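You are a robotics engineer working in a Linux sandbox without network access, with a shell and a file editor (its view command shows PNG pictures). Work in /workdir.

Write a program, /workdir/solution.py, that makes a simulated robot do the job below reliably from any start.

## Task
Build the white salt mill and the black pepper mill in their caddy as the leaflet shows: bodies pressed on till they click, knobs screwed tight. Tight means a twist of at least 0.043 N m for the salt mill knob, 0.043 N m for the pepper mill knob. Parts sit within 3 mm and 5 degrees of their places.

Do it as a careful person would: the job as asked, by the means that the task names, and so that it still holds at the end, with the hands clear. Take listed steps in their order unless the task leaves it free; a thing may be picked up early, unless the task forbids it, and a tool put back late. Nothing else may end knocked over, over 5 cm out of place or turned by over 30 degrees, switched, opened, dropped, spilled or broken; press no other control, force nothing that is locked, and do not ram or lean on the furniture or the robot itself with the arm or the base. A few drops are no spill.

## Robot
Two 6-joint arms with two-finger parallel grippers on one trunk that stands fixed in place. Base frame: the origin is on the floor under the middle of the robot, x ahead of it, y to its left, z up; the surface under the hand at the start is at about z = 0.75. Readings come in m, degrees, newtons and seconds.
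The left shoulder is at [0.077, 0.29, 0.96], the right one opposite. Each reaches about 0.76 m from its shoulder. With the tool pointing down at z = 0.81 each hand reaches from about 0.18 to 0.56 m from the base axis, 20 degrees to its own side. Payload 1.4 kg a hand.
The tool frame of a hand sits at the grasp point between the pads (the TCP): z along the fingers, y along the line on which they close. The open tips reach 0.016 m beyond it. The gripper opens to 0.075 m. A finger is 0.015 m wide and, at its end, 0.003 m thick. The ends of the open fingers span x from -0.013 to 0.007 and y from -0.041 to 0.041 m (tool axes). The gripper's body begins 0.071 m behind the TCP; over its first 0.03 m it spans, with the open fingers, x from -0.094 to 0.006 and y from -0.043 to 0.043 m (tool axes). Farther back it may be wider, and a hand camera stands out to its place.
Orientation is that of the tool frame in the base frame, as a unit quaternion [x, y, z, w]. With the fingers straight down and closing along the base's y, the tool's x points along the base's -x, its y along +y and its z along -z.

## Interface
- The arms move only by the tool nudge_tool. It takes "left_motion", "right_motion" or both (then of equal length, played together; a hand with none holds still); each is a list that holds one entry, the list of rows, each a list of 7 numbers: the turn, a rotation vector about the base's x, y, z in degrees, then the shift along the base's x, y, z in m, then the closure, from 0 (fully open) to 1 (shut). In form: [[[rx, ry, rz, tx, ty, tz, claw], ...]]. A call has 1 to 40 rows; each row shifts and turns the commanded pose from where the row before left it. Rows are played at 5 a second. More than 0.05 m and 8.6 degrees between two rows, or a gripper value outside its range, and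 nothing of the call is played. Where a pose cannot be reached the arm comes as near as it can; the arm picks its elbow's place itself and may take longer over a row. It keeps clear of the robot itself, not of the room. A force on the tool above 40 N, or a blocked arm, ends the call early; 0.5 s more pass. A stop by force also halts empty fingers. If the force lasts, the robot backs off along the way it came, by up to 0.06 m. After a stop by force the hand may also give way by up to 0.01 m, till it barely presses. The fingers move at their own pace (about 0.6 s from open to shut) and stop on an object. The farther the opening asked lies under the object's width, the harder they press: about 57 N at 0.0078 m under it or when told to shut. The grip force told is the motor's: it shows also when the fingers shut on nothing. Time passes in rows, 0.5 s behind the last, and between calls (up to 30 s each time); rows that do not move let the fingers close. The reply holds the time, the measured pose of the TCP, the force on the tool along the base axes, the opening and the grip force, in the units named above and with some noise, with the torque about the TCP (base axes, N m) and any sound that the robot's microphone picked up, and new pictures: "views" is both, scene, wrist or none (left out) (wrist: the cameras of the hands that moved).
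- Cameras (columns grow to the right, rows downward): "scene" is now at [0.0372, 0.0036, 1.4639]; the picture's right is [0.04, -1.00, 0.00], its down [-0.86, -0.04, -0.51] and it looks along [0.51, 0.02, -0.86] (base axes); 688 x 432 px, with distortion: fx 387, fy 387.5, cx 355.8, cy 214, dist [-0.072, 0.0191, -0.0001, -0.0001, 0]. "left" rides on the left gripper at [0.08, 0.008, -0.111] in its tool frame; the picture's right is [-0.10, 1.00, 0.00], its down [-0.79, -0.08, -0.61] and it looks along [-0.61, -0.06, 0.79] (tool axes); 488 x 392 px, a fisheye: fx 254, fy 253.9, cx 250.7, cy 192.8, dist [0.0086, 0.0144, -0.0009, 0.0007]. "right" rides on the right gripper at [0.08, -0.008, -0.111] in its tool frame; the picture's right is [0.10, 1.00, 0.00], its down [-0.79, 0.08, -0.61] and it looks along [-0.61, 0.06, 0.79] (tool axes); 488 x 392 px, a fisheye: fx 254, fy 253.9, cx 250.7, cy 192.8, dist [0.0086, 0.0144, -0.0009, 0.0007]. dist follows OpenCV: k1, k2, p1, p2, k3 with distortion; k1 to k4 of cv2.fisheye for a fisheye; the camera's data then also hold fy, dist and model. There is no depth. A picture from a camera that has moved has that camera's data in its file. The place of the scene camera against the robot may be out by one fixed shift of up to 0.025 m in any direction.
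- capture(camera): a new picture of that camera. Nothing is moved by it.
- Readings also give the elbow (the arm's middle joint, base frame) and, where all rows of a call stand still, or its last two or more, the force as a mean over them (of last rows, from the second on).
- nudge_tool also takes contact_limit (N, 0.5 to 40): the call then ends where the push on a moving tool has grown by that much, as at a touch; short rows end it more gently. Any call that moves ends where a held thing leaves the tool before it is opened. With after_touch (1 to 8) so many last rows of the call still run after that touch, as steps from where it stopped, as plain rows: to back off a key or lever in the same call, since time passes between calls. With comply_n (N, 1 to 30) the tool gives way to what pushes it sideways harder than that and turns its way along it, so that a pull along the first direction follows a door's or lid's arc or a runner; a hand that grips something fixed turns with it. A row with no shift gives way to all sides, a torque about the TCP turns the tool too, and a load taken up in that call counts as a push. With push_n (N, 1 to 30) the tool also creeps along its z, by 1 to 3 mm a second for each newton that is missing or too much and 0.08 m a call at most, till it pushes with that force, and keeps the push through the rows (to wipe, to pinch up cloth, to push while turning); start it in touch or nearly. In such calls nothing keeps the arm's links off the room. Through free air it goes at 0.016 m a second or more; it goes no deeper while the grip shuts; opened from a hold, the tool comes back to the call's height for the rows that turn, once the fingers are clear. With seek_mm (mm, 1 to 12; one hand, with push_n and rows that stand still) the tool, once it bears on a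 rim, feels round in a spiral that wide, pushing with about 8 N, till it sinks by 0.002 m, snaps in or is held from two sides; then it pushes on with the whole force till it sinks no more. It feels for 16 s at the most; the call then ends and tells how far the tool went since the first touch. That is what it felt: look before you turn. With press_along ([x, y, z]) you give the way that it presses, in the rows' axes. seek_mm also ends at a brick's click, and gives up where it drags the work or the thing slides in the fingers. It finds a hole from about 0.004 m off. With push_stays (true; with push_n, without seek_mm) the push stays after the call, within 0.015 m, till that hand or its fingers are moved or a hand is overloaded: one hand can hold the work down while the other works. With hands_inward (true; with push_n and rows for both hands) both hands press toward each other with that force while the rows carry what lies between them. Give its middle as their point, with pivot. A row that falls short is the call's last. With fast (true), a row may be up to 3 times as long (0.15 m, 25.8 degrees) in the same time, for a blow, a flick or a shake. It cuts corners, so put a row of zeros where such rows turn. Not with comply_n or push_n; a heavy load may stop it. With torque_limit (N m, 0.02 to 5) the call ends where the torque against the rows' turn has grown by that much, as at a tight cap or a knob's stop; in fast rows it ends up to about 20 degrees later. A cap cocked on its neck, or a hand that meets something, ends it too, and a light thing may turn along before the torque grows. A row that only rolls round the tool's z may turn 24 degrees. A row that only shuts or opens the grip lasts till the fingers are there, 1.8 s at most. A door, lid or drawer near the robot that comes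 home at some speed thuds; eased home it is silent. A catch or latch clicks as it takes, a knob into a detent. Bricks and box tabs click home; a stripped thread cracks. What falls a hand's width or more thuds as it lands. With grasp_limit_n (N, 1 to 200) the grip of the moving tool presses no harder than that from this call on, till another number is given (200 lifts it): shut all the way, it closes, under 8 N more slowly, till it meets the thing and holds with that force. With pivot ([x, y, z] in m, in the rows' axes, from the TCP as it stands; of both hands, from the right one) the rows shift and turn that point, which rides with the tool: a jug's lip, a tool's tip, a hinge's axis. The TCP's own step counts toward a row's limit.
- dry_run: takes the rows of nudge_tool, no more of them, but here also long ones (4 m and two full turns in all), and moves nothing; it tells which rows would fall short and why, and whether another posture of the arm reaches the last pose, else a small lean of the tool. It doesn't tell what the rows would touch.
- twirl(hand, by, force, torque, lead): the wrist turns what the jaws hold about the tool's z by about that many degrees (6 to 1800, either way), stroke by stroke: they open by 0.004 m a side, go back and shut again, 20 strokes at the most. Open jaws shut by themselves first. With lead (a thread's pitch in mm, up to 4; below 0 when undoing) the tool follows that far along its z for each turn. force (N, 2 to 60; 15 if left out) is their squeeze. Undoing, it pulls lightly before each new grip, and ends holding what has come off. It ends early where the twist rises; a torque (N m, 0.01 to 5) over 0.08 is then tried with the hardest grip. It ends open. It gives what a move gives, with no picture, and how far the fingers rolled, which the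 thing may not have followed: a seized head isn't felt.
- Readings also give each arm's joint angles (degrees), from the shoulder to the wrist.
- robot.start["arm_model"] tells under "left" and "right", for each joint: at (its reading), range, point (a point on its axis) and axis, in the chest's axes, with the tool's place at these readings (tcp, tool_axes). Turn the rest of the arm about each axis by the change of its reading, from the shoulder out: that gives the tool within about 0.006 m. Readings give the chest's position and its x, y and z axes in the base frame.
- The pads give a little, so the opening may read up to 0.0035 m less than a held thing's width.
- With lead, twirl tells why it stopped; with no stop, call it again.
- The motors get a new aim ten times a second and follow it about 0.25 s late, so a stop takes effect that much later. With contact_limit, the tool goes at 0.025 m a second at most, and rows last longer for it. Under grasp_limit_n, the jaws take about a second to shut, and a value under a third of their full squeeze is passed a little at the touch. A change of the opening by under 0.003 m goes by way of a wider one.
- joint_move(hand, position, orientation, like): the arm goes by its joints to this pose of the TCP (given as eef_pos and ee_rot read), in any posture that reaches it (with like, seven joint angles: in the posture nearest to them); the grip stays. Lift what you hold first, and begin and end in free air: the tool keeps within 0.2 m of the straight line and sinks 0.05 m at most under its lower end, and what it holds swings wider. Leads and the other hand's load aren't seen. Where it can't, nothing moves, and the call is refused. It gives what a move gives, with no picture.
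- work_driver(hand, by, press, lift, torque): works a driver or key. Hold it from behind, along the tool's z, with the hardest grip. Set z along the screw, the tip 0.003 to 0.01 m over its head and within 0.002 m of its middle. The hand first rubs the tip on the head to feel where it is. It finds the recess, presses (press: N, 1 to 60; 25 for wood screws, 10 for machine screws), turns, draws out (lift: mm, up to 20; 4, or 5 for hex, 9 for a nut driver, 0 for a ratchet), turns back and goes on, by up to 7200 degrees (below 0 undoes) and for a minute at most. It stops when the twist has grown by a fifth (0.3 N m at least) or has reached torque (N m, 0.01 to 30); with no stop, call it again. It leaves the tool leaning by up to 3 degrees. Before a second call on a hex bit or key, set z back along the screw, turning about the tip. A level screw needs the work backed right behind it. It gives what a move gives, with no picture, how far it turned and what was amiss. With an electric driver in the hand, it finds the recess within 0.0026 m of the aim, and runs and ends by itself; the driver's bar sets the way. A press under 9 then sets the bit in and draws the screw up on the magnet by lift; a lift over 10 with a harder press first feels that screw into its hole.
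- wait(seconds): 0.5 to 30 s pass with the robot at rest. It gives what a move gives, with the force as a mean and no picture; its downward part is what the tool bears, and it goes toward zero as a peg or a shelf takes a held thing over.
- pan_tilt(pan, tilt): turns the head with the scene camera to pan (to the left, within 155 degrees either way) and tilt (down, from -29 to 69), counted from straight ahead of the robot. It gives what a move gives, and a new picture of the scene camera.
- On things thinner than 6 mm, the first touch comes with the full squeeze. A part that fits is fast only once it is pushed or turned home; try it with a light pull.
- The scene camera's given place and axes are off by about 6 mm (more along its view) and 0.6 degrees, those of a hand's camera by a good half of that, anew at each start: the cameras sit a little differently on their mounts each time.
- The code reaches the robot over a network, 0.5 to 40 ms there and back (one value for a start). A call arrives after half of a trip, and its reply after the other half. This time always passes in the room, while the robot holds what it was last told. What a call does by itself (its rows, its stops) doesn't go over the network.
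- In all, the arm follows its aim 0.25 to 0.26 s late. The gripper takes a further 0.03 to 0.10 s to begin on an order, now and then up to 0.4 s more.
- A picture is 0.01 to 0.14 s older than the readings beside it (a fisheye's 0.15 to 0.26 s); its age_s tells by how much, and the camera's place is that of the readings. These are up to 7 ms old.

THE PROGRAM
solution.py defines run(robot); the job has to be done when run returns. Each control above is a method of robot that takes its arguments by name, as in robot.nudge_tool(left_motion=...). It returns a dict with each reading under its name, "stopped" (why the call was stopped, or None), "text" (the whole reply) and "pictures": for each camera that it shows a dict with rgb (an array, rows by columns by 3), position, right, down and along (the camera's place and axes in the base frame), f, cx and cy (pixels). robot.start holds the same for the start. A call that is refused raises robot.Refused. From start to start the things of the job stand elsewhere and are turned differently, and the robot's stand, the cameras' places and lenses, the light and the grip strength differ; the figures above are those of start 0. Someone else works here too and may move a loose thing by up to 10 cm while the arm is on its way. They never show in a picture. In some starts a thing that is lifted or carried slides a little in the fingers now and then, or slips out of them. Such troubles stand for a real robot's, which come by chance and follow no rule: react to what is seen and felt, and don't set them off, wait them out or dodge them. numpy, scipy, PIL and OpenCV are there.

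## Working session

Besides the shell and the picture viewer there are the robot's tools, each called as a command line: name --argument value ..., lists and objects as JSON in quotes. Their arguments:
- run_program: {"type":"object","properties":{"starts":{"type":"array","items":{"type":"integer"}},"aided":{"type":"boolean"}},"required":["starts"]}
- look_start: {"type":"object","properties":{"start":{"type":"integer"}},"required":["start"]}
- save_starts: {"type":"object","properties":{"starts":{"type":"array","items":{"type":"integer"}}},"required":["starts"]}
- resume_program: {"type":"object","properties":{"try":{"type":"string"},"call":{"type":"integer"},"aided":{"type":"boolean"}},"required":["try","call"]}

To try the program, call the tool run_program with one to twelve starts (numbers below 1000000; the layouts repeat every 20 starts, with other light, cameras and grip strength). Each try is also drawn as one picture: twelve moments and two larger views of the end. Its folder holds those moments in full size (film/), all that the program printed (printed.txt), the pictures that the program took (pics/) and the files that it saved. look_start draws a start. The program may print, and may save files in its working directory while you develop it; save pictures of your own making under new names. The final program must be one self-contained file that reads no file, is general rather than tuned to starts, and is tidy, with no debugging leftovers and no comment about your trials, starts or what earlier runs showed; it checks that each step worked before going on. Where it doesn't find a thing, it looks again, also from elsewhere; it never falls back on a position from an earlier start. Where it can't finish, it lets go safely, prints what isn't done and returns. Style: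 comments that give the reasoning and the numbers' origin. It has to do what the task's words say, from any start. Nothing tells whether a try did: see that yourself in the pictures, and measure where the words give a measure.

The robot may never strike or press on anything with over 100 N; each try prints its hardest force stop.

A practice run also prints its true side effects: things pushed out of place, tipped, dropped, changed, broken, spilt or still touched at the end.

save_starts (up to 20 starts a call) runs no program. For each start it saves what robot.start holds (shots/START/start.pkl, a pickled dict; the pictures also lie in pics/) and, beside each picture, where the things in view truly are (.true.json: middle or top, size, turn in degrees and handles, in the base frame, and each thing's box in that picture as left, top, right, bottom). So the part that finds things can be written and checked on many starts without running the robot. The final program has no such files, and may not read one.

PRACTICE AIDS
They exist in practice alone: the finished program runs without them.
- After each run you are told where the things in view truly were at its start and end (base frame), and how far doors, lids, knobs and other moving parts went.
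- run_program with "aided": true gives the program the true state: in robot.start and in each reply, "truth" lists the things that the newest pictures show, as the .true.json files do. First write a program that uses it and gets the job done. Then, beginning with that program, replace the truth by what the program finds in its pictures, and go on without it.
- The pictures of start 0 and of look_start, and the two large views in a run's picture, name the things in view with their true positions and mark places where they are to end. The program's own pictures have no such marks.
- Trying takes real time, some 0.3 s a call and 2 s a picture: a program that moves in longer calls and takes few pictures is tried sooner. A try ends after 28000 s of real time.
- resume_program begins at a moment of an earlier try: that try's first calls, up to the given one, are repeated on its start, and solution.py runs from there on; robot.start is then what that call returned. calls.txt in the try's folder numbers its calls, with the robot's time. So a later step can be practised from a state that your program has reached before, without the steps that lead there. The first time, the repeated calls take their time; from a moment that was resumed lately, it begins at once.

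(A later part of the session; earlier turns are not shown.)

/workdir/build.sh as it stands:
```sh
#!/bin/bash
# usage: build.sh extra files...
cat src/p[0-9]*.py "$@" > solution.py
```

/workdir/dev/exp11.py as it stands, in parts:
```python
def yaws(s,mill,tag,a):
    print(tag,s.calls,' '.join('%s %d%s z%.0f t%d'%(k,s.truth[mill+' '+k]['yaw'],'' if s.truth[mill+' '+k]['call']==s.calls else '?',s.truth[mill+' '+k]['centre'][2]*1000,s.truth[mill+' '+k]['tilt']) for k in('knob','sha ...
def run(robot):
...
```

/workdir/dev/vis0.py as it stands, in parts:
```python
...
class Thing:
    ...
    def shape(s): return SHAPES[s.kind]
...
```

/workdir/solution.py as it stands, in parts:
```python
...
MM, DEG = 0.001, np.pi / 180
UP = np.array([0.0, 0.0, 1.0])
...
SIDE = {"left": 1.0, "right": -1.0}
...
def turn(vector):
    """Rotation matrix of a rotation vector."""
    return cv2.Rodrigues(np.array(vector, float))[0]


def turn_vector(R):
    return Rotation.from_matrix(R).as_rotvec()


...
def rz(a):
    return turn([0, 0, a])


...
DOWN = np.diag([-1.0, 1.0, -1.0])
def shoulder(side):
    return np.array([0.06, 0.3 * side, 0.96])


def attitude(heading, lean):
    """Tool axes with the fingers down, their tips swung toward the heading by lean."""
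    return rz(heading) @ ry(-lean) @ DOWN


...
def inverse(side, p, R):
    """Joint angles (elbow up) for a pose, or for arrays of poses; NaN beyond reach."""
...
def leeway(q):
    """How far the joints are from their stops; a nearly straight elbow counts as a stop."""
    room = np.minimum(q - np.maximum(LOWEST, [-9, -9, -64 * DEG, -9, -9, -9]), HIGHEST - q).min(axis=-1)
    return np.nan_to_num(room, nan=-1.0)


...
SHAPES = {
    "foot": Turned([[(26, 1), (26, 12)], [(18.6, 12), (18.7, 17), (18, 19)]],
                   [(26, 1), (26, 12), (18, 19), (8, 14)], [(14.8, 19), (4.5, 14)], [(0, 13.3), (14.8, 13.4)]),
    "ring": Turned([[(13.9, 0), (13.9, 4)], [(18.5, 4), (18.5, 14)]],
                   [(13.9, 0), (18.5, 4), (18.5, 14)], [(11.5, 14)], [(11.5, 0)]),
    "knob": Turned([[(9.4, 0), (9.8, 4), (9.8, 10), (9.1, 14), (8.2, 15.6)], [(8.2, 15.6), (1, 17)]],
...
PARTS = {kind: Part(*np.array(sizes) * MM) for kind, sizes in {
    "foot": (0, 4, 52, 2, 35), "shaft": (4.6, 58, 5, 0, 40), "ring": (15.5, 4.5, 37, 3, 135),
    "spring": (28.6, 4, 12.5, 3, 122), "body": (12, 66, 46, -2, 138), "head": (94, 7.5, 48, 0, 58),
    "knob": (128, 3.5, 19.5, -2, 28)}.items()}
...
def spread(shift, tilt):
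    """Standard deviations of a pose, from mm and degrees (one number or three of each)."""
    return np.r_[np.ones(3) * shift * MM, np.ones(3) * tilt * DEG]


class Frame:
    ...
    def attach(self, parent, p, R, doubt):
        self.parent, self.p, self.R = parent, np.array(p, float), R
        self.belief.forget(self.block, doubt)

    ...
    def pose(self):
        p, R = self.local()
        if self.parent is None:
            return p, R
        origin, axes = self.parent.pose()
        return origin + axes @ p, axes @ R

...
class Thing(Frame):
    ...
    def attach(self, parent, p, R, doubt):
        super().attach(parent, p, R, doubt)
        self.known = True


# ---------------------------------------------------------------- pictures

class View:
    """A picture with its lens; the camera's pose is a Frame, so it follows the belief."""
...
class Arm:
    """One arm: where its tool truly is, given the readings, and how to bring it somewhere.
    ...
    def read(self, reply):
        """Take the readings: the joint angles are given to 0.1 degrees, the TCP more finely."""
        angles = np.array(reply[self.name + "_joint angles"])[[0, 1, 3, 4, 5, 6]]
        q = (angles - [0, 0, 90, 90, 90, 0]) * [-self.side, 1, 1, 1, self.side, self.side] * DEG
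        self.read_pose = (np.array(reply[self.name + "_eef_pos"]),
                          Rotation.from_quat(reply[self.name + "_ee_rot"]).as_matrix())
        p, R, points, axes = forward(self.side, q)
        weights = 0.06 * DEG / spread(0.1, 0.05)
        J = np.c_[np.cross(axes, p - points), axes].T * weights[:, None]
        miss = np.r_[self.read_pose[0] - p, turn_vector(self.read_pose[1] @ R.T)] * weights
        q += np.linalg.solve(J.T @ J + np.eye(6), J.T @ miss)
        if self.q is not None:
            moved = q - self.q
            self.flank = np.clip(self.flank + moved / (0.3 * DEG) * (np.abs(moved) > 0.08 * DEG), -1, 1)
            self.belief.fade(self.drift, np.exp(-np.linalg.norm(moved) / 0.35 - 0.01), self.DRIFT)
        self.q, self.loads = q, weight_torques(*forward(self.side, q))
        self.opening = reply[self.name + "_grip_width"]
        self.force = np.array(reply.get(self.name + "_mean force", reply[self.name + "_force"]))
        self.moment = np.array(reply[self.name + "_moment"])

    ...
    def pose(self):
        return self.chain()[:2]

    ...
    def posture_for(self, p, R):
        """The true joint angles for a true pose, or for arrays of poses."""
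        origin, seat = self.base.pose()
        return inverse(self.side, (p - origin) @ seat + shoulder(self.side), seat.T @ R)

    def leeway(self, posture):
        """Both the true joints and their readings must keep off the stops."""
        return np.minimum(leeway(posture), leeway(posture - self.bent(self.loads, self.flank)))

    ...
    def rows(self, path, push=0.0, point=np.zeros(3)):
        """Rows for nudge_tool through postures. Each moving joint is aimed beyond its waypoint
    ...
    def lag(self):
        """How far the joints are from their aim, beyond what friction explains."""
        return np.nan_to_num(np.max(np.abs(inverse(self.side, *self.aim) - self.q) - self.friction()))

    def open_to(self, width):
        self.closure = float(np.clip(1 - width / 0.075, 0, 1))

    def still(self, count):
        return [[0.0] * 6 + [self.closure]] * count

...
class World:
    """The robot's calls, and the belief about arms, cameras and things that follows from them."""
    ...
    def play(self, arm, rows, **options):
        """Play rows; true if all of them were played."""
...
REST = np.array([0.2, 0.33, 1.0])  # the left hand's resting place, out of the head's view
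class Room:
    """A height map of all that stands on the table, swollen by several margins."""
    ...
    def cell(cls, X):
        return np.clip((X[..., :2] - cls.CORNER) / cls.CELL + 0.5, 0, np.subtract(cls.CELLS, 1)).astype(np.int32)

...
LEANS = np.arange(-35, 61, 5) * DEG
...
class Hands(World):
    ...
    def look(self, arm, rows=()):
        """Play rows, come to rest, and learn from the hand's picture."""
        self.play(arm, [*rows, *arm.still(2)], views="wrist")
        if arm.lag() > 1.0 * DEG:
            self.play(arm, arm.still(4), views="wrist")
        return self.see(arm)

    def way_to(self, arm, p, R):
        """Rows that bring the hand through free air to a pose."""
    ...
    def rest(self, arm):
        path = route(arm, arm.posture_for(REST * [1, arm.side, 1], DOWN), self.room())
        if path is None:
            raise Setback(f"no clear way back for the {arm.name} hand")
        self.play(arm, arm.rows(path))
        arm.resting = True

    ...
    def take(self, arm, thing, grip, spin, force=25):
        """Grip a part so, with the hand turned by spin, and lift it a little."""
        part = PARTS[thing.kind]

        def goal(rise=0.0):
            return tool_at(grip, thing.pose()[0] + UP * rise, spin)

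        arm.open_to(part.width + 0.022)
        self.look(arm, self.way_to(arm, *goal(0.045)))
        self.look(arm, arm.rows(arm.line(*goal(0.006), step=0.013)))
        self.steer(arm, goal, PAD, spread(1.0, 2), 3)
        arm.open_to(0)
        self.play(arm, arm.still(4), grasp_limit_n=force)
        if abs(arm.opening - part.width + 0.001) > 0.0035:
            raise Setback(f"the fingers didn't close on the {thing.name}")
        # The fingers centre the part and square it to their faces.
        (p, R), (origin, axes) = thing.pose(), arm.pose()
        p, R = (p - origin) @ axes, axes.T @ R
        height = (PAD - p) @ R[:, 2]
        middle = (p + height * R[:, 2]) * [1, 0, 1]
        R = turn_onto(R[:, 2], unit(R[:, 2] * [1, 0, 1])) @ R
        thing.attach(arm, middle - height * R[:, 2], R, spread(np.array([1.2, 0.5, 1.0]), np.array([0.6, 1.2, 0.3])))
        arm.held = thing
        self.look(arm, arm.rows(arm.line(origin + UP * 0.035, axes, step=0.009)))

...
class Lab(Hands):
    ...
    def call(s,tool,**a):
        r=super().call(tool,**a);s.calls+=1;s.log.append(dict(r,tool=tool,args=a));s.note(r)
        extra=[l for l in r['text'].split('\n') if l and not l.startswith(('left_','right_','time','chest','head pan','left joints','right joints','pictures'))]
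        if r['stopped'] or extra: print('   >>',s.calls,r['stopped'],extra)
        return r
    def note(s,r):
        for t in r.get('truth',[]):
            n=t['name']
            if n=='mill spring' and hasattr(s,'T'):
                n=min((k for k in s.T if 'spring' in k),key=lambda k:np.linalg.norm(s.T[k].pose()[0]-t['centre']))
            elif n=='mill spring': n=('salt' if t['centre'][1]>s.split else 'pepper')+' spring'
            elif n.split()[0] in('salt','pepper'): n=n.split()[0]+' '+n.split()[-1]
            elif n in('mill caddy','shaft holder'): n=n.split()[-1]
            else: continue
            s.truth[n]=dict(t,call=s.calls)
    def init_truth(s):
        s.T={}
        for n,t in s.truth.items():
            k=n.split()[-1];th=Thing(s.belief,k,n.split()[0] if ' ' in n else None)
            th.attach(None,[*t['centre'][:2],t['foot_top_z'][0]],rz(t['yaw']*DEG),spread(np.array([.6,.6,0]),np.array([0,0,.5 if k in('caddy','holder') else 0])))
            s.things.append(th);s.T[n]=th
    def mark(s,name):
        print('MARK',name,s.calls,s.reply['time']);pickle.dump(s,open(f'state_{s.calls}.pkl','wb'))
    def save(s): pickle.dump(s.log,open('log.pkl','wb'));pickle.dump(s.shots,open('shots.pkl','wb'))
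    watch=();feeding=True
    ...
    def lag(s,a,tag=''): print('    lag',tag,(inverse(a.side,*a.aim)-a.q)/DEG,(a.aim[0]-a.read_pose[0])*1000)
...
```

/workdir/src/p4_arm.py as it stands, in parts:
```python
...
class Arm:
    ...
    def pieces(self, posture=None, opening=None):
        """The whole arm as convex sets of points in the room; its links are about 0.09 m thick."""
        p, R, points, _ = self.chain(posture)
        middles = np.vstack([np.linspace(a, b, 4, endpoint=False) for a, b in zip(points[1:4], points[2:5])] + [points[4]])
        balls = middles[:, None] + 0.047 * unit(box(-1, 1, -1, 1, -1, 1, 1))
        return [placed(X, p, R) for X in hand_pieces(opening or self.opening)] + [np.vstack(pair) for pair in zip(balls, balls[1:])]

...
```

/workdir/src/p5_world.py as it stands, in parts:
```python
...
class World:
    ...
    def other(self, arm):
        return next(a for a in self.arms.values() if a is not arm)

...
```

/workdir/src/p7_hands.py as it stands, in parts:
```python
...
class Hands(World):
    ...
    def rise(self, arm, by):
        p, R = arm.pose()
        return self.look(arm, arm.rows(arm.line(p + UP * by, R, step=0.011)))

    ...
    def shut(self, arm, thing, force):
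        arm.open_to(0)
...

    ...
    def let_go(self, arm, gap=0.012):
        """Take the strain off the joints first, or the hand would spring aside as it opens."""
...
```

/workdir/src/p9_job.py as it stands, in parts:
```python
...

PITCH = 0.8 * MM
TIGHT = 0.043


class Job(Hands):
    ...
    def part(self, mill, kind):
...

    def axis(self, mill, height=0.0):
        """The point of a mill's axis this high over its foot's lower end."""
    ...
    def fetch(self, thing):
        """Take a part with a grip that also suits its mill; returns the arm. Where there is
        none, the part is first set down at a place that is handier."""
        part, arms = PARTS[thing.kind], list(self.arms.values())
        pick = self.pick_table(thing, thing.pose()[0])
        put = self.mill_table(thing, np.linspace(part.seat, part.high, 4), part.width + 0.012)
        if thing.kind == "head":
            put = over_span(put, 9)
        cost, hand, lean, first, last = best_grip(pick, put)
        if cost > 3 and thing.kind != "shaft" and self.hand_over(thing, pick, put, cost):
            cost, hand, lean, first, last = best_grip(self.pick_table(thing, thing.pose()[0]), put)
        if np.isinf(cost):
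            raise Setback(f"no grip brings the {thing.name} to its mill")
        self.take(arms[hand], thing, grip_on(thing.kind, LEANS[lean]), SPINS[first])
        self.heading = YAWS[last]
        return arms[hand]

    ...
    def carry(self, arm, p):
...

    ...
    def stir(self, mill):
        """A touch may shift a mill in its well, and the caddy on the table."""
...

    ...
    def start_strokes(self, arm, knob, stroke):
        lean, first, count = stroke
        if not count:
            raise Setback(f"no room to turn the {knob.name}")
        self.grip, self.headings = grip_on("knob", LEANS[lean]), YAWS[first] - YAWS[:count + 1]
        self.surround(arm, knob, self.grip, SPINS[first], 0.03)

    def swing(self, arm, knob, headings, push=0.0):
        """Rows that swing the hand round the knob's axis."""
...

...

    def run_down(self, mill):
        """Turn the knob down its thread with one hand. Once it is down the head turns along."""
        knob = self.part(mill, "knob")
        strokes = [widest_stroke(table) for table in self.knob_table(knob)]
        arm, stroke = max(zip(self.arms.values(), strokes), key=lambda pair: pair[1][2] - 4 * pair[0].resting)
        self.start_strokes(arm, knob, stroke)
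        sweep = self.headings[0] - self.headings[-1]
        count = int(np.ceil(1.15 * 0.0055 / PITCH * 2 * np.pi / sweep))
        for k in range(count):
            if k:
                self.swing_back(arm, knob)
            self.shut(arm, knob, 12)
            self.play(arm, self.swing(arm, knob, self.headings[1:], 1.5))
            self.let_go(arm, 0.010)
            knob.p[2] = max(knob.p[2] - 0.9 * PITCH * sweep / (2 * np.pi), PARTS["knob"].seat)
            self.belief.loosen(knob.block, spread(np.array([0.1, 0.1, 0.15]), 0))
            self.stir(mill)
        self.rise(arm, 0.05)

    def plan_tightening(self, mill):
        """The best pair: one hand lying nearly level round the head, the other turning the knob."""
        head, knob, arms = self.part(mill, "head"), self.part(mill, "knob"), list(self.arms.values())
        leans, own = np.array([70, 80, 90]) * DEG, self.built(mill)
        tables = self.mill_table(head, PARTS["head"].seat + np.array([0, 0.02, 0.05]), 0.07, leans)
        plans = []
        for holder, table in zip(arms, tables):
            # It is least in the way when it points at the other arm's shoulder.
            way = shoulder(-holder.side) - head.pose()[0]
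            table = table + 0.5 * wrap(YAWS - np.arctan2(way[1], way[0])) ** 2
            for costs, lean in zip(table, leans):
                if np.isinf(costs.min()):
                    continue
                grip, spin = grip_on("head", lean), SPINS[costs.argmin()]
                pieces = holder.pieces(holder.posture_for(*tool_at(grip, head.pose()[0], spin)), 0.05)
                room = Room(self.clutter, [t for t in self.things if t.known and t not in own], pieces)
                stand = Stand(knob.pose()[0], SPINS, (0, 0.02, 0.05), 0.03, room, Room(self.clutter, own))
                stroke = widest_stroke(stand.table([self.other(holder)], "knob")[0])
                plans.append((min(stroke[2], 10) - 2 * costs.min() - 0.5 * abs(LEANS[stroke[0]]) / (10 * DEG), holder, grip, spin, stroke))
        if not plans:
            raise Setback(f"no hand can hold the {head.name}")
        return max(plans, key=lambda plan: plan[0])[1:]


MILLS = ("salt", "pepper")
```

View /workdir/tmp/a.png

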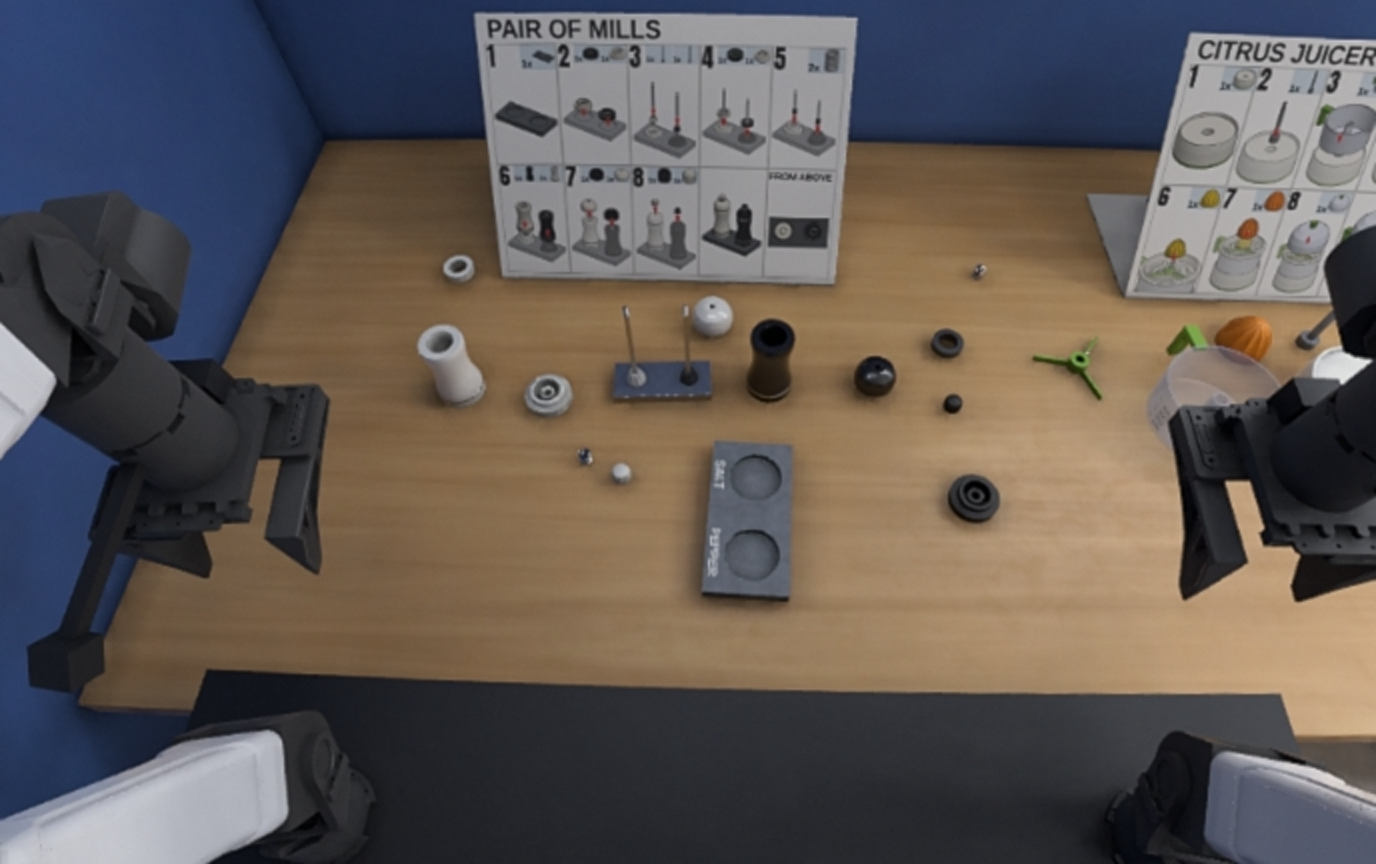

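```bash
cd /workdir; python3 - <<'E'
s=open('src/p9_job.py').read()
s=s.replace('''PITCH = 0.8 * MM
TIGHT = 0.043
''','''MILLS = ("salt", "pepper")
PITCH = 0.8 * MM
TIGHT = 0.043
''')
s=s[:s.index('\n\nMILLS = ("salt", "pepper")\n',s.index('plan_tightening'))]
s+='''
    def twist(self, arm, knob):
        """Swing the hand clockwise; returns the torque about the knob's axis against it."""
        self.play(arm, self.swing(arm, knob, self.headings[1:]) + arm.still(2))
        return arm.moment[2]

    def tighten(self, mill):
        head, knob = self.part(mill, "head"), self.part(mill, "knob")
        holder, grip, spin, stroke = self.plan_tightening(mill)
        arm = self.other(holder)
        self.surround(holder, head, grip, spin, 0.07)
        self.shut(holder, head, 25)
        holder.steadying = True
        self.stir(mill)
        self.start_strokes(arm, knob, stroke)
        self.torque_up(arm, knob)
        self.rise(arm, 0.05)
        self.rest(arm)
        holder.steadying = False
        self.let_go(holder, 0.025)
        self.rise(holder, 0.05)

    # ------------------------------------------------ the whole job

    def fit(self, thing):
        arm = self.fetch(thing)
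        self.carry(arm, self.axis(thing.mill, PARTS[thing.kind].high))
        getattr(self, "fit_" + thing.kind)(arm, thing.mill)

    def back_off(self):
        for arm in self.arms.values():
            if not arm.resting:
                arm.open_to(0.075)
                self.play(arm, arm.still(3))
                if arm.held:
                    arm.held.attach(None, *arm.held.pose(), spread(3, 0))
                arm.held, arm.steadying = None, False
                self.rise(arm, 0.05)
                self.rest(arm)

    def attempt(self, step, *arguments):
        for left in range(4, -1, -1):
            try:
                return step(*arguments)
            except Setback as setback:
                self.note_setback(setback)
                if not left:
                    raise
                self.back_off()
                self.survey()

    def build(self):
        self.survey()
        self.calibrate()
        for kind in PARTS:
            for mill in MILLS:
                self.attempt(self.fit, self.part(mill, kind))
        for mill in MILLS:
            self.attempt(self.run_down, mill)
        for mill in MILLS:
            self.attempt(self.tighten, mill)
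        for arm in self.arms.values():
            if not arm.resting:
                self.rest(arm)
'''
open('src/p9_job.py','w').write(s)
E
cat > dev/lab.py <<'E'

import pickle, time, base64, zlib, traceback
np.set_printoptions(precision=1,suppress=True,linewidth=200)
def _reg():
    import types,sys
    m=types.ModuleType(__name__);m.__dict__.update(globals());sys.modules[__name__]=m
_out=open('log.txt','w')
def say(*a): print(*a,file=_out,flush=True)
def _traced(name):
    def f(s,*a,**k):
        say('%s(%s) [%d t%.0f]'%(name,' '.join(getattr(x,'name',x) for x in a if isinstance(x,(str,Thing,Arm))),s.calls,s.reply['time']));t=time.process_time()
        r=getattr(super(Lab,s),name)(*a,**k)
        if name in('fit','tighten','run_down'): say(' done',name,'cpu %.0f'%(time.process_time()-t));s.mark(name)
        return r
    return f
class Lab(Job):
    def __init__(s,robot):
        _reg();super().__init__(robot);s.log=[robot.start];s.calls=0;s.truth={};s.shots=[];s.scenes=[];s.springs=None;s.note(robot.start)
    def __getstate__(s): return {k:v for k,v in s.__dict__.items() if k not in('robot','log','view','reply','shots','scenes')}
    for _n in('fit','tighten','run_down','hand_over','take','carry','enter','leave','back_off','rest','surround','let_go','press'): locals()[_n]=_traced(_n)
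    def call(s,tool,**a):
        r=super().call(tool,**a);s.calls+=1;s.log.append(dict(r,tool=tool,args=a,pictures=None));s.note(r)
        extra=[l for l in r['text'].split('\n') if l and not l.startswith(('left_','right_','time','chest','head pan','left joints','right joints','pictures'))]
        if r['stopped'] or extra: say('   >>',s.calls,r['stopped'],extra)
        if 'scene' in r.get('pictures',{}): s.scenes.append(dict(call=s.calls,reply=r,pieces=[a.pieces() for a in s.arms.values()]))
        return r
    def note(s,r):
        for t in r.get('truth',[]):
            n=t['name']
            if n=='mill spring':
                sp=[u for u in s.things if u.kind=='spring' and u.known]
                if len(sp)<2: continue
                n=min(sp,key=lambda u:np.linalg.norm(u.pose()[0]-t['centre'])).name
            elif n.split()[0] in('salt','pepper'): n=n.split()[0]+' '+n.split()[-1]
            elif n in('mill caddy','shaft holder'): n=n.split()[-1]
            else: continue
            old=s.truth.get(n);s.truth[n]=dict(t,call=s.calls)
            th=next((u for u in s.things if u.name==n),None)
            if old and th and not isinstance(th.parent,Arm) and (np.linalg.norm(np.subtract(old['centre'],t['centre']))>.004 or abs(old['tilt']-t['tilt'])>4):
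                say('   MOVED',n,old['call'],s.calls,np.array(old['centre'])*1000,np.array(t['centre'])*1000,'tilt',old['tilt'],t['tilt'])
    def mark(s,name):
        say('MARK',name,s.calls,s.reply['time']);pickle.dump(s,open(f'state_{s.calls}.pkl','wb'))
    def note_setback(s,e): say('SETBACK',s.calls,e);print('SETBACK',s.calls,e)
    def save(s):
        for sh in s.shots: sh['free']=cv2.imencode('.png',sh['free'])[1];sh['pic']=dict(sh['pic'],rgb=None)
        pickle.dump(s.log,open('log.pkl','wb'));pickle.dump(s.shots,open('shots.pkl','wb'));pickle.dump(s.scenes,open('scenes.pkl','wb'))
    watch=None
    def surround(s,arm,thing,grip,spin,opening):
        s.watch=thing;say('surround',arm.name,thing.name,'lean %.0f yaw %.0f'%(np.arctan2(grip[1][0,2],-grip[1][2,2])/DEG,np.arctan2(spin[1,0],spin[0,0])/DEG),'[%d]'%s.calls);return super().surround(arm,thing,grip,spin,opening)
    def see(s,a):
        p0,R0=a.pose();t0=time.process_time();sup=super().see(a);p1,R1=a.pose();t=a.held or s.watch
        say(' look',s.calls,a.name[0],(p1-p0)*1000,turn_vector(R1@R0.T)/DEG,'lag%.1f w%.1f cpu%.1f'%(a.lag()/DEG,a.opening*1000,time.process_time()-t0),' '.join('%s%s:%d'%((u.mill or '')[:1],u.kind[:2],v*100) for u,v in sup.items() if v<.4 or u is t),s.tell(t) if t else '')
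        s.shots.append(dict(call=s.calls,hand=a.name,pic=s.reply['pictures'][a.name],cam=a.camera.pose(),tool=a.pose(),opening=a.opening,things={t.name:t.pose() for t in s.things if t.known},truth=dict(s.truth),free=s.view.free,held=a.held and a.held.name,sup={u.name:v for u,v in sup.items()}))
        return sup
    def err(s,t):
        p,R=t.pose();return (p+R[:,2]*t.shape.height/2-s.truth[t.name]['centre'])*1000
    def tell(s,t):
        if t.name not in s.truth: return ''
        u=s.truth[t.name];R=t.pose()[1];out='| %s'%t.name
        if u['call']!=s.calls: return out+' OLD'
        out+=' err %s tilt %d/%.1f'%(s.err(t),u['tilt'],np.arccos(min(1,R[2,2]))/DEG)
        if isinstance(t.parent,Arm):
            p,A=t.parent.pose();out+=' inhand %s'%((u['centre']-p)@A*1000)
        f=s.truth.get(t.mill+' foot')
        if t.kind!='foot' and s.part(t.mill,'foot').home and np.hypot(*np.subtract(u['centre'],f['centre'])[:2])<.02:
            out+=' rel %s'%((np.subtract(u['centre'],f['centre'])-UP*(t.shape.height-.019)/2)*1000)
        return out
    def steer(s,*a,**k):
        c=s.calls;m=super().steer(*a,**k);say('  steer',s.calls-c,m[:3]*1000,m[3:]/DEG);return m
    def yaws(s,mill): return ' '.join('%s %d%s z%.0f t%d'%(k,s.truth[mill+' '+k]['yaw'],'' if s.truth[mill+' '+k]['call']==s.calls else '?',s.truth[mill+' '+k]['centre'][2]*1000,s.truth[mill+' '+k]['tilt']) for k in('knob','shaft','head','body','foot'))
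    def swing_back(s,arm,knob):
        super().swing_back(arm,knob);say('  yaws',s.yaws(knob.mill))
    def start_strokes(s,arm,knob,stroke):
        say('strokes',arm.name,'lean %.0f first %.0f sweep %.0f'%(LEANS[stroke[0]]/DEG,stroke[1]*7.5,stroke[2]*7.5));super().start_strokes(arm,knob,stroke)
def load(robot,blob):
    _reg();s=pickle.loads(zlib.decompress(base64.b64decode(blob)));s.robot=robot;s.reply=robot.start;s.log=[];s.shots=[];s.scenes=[]
    for t in s.things: t.shape=SHAPES[t.kind]
    return s
E
cat > dev/exp12.py <<'E'
class Exp(Lab):
    def survey(s):
        first=not s.things
        for a in s.arms.values():
            if not a.resting: s.play(a,a.rows([a.posture_for(REST*[1,a.side,1],DOWN)]));a.resting=True
        r=s.call('capture',camera='scene') if False else s.call('pan_tilt',pan=0,tilt=52)
        if first:
            s.things=[Thing(s.belief,k) for k in('caddy','holder')]+[Thing(s.belief,k,m) for k in PARTS for m in MILLS]
            sp=sorted((t for t in r['truth'] if t['name']=='mill spring'),key=lambda t:-t['centre'][1])
            for m,t in zip(MILLS,sp): s.truth[m+' spring']=dict(t,call=s.calls)
            s.clutter[Room.cell(np.array([.79,0]))[0]:]=1.1
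            for t in r['truth']:
                if not any(w in t['name'] for w in('mill','salt','pepper','holder')):
                    say('other',t['name'],t['centre'],t['size']);c=np.array(t['centre']);h=max(t['size'][:2])/2
                    a,b=Room.cell(c-h),Room.cell(c+h);s.clutter[a[0]:b[0],a[1]:b[1]]=t['foot_top_z'][1]
        for t in s.things:
            u=s.truth.get(t.name)
            if u is None: say('not in view',t.name);continue
            if t.home or t.known and np.linalg.norm(s.err(t))<3: continue
            if u['tilt']>10: raise RuntimeError(f'{t.name} lies tilted {u}')
            say('found',t.name,u['centre'],u['yaw'])
            t.attach(None,[*(u['centre'][:2]+s.rng.normal(0,.0012,2)),u['foot_top_z'][0]],rz(u['yaw']*DEG),spread(np.array([1.5,1.5,0]),np.array([0,0,.7 if t.mill is None else 0])))
    def calibrate(s):
        for a in s.arms.values():
            for p,az,lean in(((.40,.15,.98),0,10),((.38,.08,.95),50,0),((.5,.2,.95),-30,25)):
                p=np.array(p)*[1,a.side,1];d=p-shoulder(a.side);s.look(a,s.way_to(a,p,attitude(np.arctan2(d[1],d[0])+az*DEG*a.side,lean*DEG)))
    def torque_up(s,arm,knob):
        def tell(tag): say(' twist',tag,'M',np.array(arm.moment)*100,'F',arm.force,'lag',(inverse(arm.side,*arm.aim)-arm.q)/DEG,'w%.1f g%.1f'%(arm.opening*1000,s.reply[arm.name+'_grasp_force']),'holder M',s.other(arm).moment*100)
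        s.twist(arm,knob);tell('open')
        for force in (4,4,4,6,8,8) if knob.mill=='salt' else (4,4,6,8,12,20,30,45,60):
            s.swing_back(arm,knob);s.shut(arm,knob,force);s.twist(arm,knob);tell(force);s.let_go(arm,.01)
        s.swing_back(arm,knob);s.twist(arm,knob);tell('open')
def run(robot):
    s=Exp(robot)
    try: s.build()
    except Exception as e: say(traceback.format_exc());print('FAILED',s.calls,repr(e)[:200])
    finally: s.save()
E
cat > dev/mock.py <<'E'
# kinematics-only dry run of an experiment: python3 dev/mock.py START
import sys,pickle,json,glob,os
src=open('/workdir/solution.py').read();st=int(sys.argv[1]);os.makedirs(f'/tmp/mock{st}',exist_ok=True);os.chdir(f'/tmp/mock{st}');exec(compile(src,'/workdir/solution.py','exec'))
class Mock:
    class Refused(Exception): pass
    def __init__(s):
        s.start=pickle.load(open(f'/workdir/shots/{st}/start.pkl','rb'));s.t=0;s.width=0
        T={}
        for f in glob.glob(f'/workdir/shots/{st}/pics/*.true.json'):
            for t in json.load(open(f))['things']: T[t['name'],tuple(t['centre'])]=t
        s.start['truth']=s.truth=[t for t in T.values()]
        for n in('salt mill knob','pepper mill knob','mill spring'):
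            if sum(t['name']==n for t in s.truth)<1+(n=='mill spring'): s.truth.append(dict(name=n,centre=[.26,.2-len(n)*.03+.2,.758],tilt=0,yaw=0,foot_top_z=[.75,.767],size=[.02]*3));print('added',n)
        s.pose={h:[np.array(s.start[h+'_eef_pos']),Rotation.from_quat(s.start[h+'_ee_rot']).as_matrix()] for h in SIDE};s.w={h:.075 for h in SIDE}
    def reply(s):
        r=dict(stopped=None,text='heard: snap',time=round(s.t,1),pictures=s.start['pictures'],truth=s.truth if s.t<8 else [])
        for h,(p,R) in s.pose.items():
            q=inverse(SIDE[h],p,R);assert leeway(q)>-6*DEG,('reach',h,p,q/DEG)
            a=q/DEG*[-SIDE[h],1,1,1,SIDE[h],SIDE[h]]+[0,0,90,90,90,0]
            r.update({h+'_eef_pos':p,h+'_ee_rot':Rotation.from_matrix(R).as_quat(),h+'_joint angles':np.insert(a,2,0),h+'_grip_width':s.w[h],h+'_grasp_force':0,h+'_force':[0,0,0],h+'_moment':[0,0,0]})
        return r
    def nudge_tool(s,left_motion=None,right_motion=None,pivot=None,**k):
        for h,m in(('left',left_motion),('right',right_motion)):
            if m:
                assert 1<=len(m[0])<=40;s.t+=.5+.2*len(m[0])
                for row in m[0]:
                    assert np.linalg.norm(row[:3])<=24 and np.linalg.norm(row[3:6])<=.05 and 0<=row[6]<=1
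                    s.pose[h][0]=s.pose[h][0]+row[3:6];s.pose[h][1]=turn(np.array(row[:3])*DEG)@s.pose[h][1]
                    if any(row[:6]) or row[6]<1 or 'grasp_limit_n' in k: s.w[h]=.075*(1-row[6]) if row[6]<1 else s.width
        return s.reply()
    def __getattr__(s,n): return lambda **k:s.reply()
Arm.FRICTION=Arm.FRICTION*0;Arm.BY_LOAD=Arm.BY_LOAD*0;Arm.HANG=Arm.HANG*0
def _see(s,a): s.view=View(s.reply['pictures'][a.name],a.camera);return {}
World.see=_see
_t=Hands.shut
def _shut(s,a,t,*x,**k): s.robot.width=PARTS[t.kind].width;_t(s,a,t,*x,**k)
Hands.shut=_shut
Lab.mark=lambda s,n:say('MARK',n,s.calls,s.reply['time']);Lab.save=lambda s:None;Lab.yaws=lambda s,m:''
def _ns(s,e): raise RuntimeError(e)
Lab.note_setback=_ns
run(Mock())
E
export OMP_NUM_THREADS=1; ./build.sh dev/lab.py dev/exp12.py; time python3 dev/mock.py 4; grep -v ">>\|look\|steer\|yaws\|let_go\|twist" /tmp/mock4/log.txt | tail -150
```

```text
rest(left) [21 t44]
carry(right) [27 t56]
enter(right) [28 t59]
leave(right) [30 t63]
 done fit cpu 5
MARK fit 32 66.3
fit(salt shaft) [32 t66]
take(left salt shaft) [32 t66]
surround left salt shaft lean -25 yaw -67 [32]
rest(right) [32 t66]
carry(left) [38 t78]
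enter(left) [39 t81]
leave(left) [42 t86]
 done fit cpu 5
MARK fit 44 90.5
fit(pepper shaft) [44 t90]
take(left pepper shaft) [44 t90]
surround left pepper shaft lean -20 yaw -30 [44]
carry(left) [49 t100]
enter(left) [50 t103]
leave(left) [53 t108]
 done fit cpu 5
MARK fit 55 112.4
fit(salt ring) [55 t112]
hand_over(salt ring) [55 t112]
take(left salt ring) [55 t112]
surround left salt ring lean -40 yaw -15 [55]
carry(left) [60 t123]
take(left salt ring) [65 t134]
surround left salt ring lean 25 yaw -38 [65]
carry(left) [70 t144]
enter(left) [74 t154]
leave(left) [76 t158]
 done fit cpu 20
MARK fit 78 162.7
fit(pepper ring) [78 t163]
take(right pepper ring) [78 t163]
surround right pepper ring lean 25 yaw -98 [78]
rest(left) [78 t163]
carry(right) [84 t177]
enter(right) [89 t194]
leave(right) [91 t197]
 done fit cpu 6
MARK fit 93 202.4
fit(salt spring) [93 t202]
take(left salt spring) [93 t202]
surround left salt spring lean 25 yaw 52 [93]
rest(right) [93 t202]
carry(left) [99 t218]
enter(left) [100 t220]
leave(left) [106 t230]
 done fit cpu 5
MARK fit 108 234.9
fit(pepper spring) [108 t235]
take(right pepper spring) [108 t235]
surround right pepper spring lean -45 yaw 0 [108]
rest(left) [108 t235]
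carry(right) [114 t248]
enter(right) [115 t252]
leave(right) [121 t262]
 done fit cpu 5
MARK fit 123 267.2
fit(salt body) [123 t267]
take(left salt body) [123 t267]
surround left salt body lean -20 yaw 0 [123]
rest(right) [123 t267]
carry(left) [129 t279]
enter(left) [132 t286]
press(left) [135 t291]
leave(left) [136 t293]
 done fit cpu 4
MARK fit 138 296.5
fit(pepper body) [138 t296]
take(right pepper body) [138 t296]
surround right pepper body lean -20 yaw 30 [138]
rest(left) [138 t296]
carry(right) [144 t310]
enter(right) [147 t316]
press(right) [150 t322]
leave(right) [151 t323]
 done fit cpu 5
MARK fit 153 327.0
fit(salt head) [153 t327]
take(left salt head) [153 t327]
surround left salt head lean -35 yaw -22 [153]
rest(right) [153 t327]
carry(left) [159 t340]
enter(left) [160 t344]
enter(left) [164 t351]
press(left) [167 t355]
leave(left) [168 t356]
 done fit cpu 4
MARK fit 170 359.9
fit(pepper head) [170 t360]
take(right pepper head) [170 t360]
surround right pepper head lean -15 yaw 15 [170]
rest(left) [170 t360]
carry(right) [176 t374]
enter(right) [177 t378]
enter(right) [181 t385]
press(right) [184 t388]
leave(right) [185 t390]
 done fit cpu 5
MARK fit 187 393.6
fit(salt knob) [187 t394]
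take(left salt knob) [187 t394]
surround left salt knob lean -10 yaw -30 [187]
rest(right) [187 t394]
carry(left) [193 t407]
enter(left) [194 t410]
press(left) [197 t414]
leave(left) [198 t415]
 done fit cpu 5
MARK fit 200 418.7
fit(pepper knob) [200 t419]
take(right pepper knob) [200 t419]
surround right pepper knob lean -5 yaw 7 [200]
rest(left) [200 t419]
carry(right) [206 t431]
enter(right) [207 t435]
press(right) [210 t439]
leave(right) [211 t440]
 done fit cpu 4
MARK fit 213 443.4
run_down(salt) [213 t443]
strokes right lean 15 first 120 sweep 165
surround right salt knob lean -15 yaw 120 [213]
 done run_down cpu 5
MARK run_down 288 677.5
run_down(pepper) [288 t678]
strokes right lean 5 first 135 sweep 180
surround right pepper knob lean -5 yaw 135 [288]
 done run_down cpu 6
MARK run_down 355 900.4
tighten(salt) [355 t900]
surround left salt head lean -90 yaw -98 [355]
rest(right) [355 t900]
strokes right lean 30 first 30 sweep 68
surround right salt knob lean -30 yaw 30 [360]
rest(right) [391 t993]
 done tighten cpu 8
MARK tighten 394 1000.9
tighten(pepper) [394 t1001]
surround left pepper head lean -80 yaw -90 [394]
strokes right lean 15 first 45 sweep 45
surround right pepper knob lean -15 yaw 45 [398]
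rest(right) [441 t1083]
 done tighten cpu 8
MARK tighten 444 1089.3
rest(left) [444 t1089]
real	2m2.220s
user	1m56.268s
sys	0m2.363s
```

```bash
cd /workdir; sed -i "s/np.arctan2(grip\[1\]\[0,2\],-grip\[1\]\[2,2\])\/DEG/-np.arctan2(grip[1][0,2],-grip[1][2,2])\/DEG/" dev/lab.py; ./build.sh dev/lab.py dev/exp12.py
```

```text
(no output)
```

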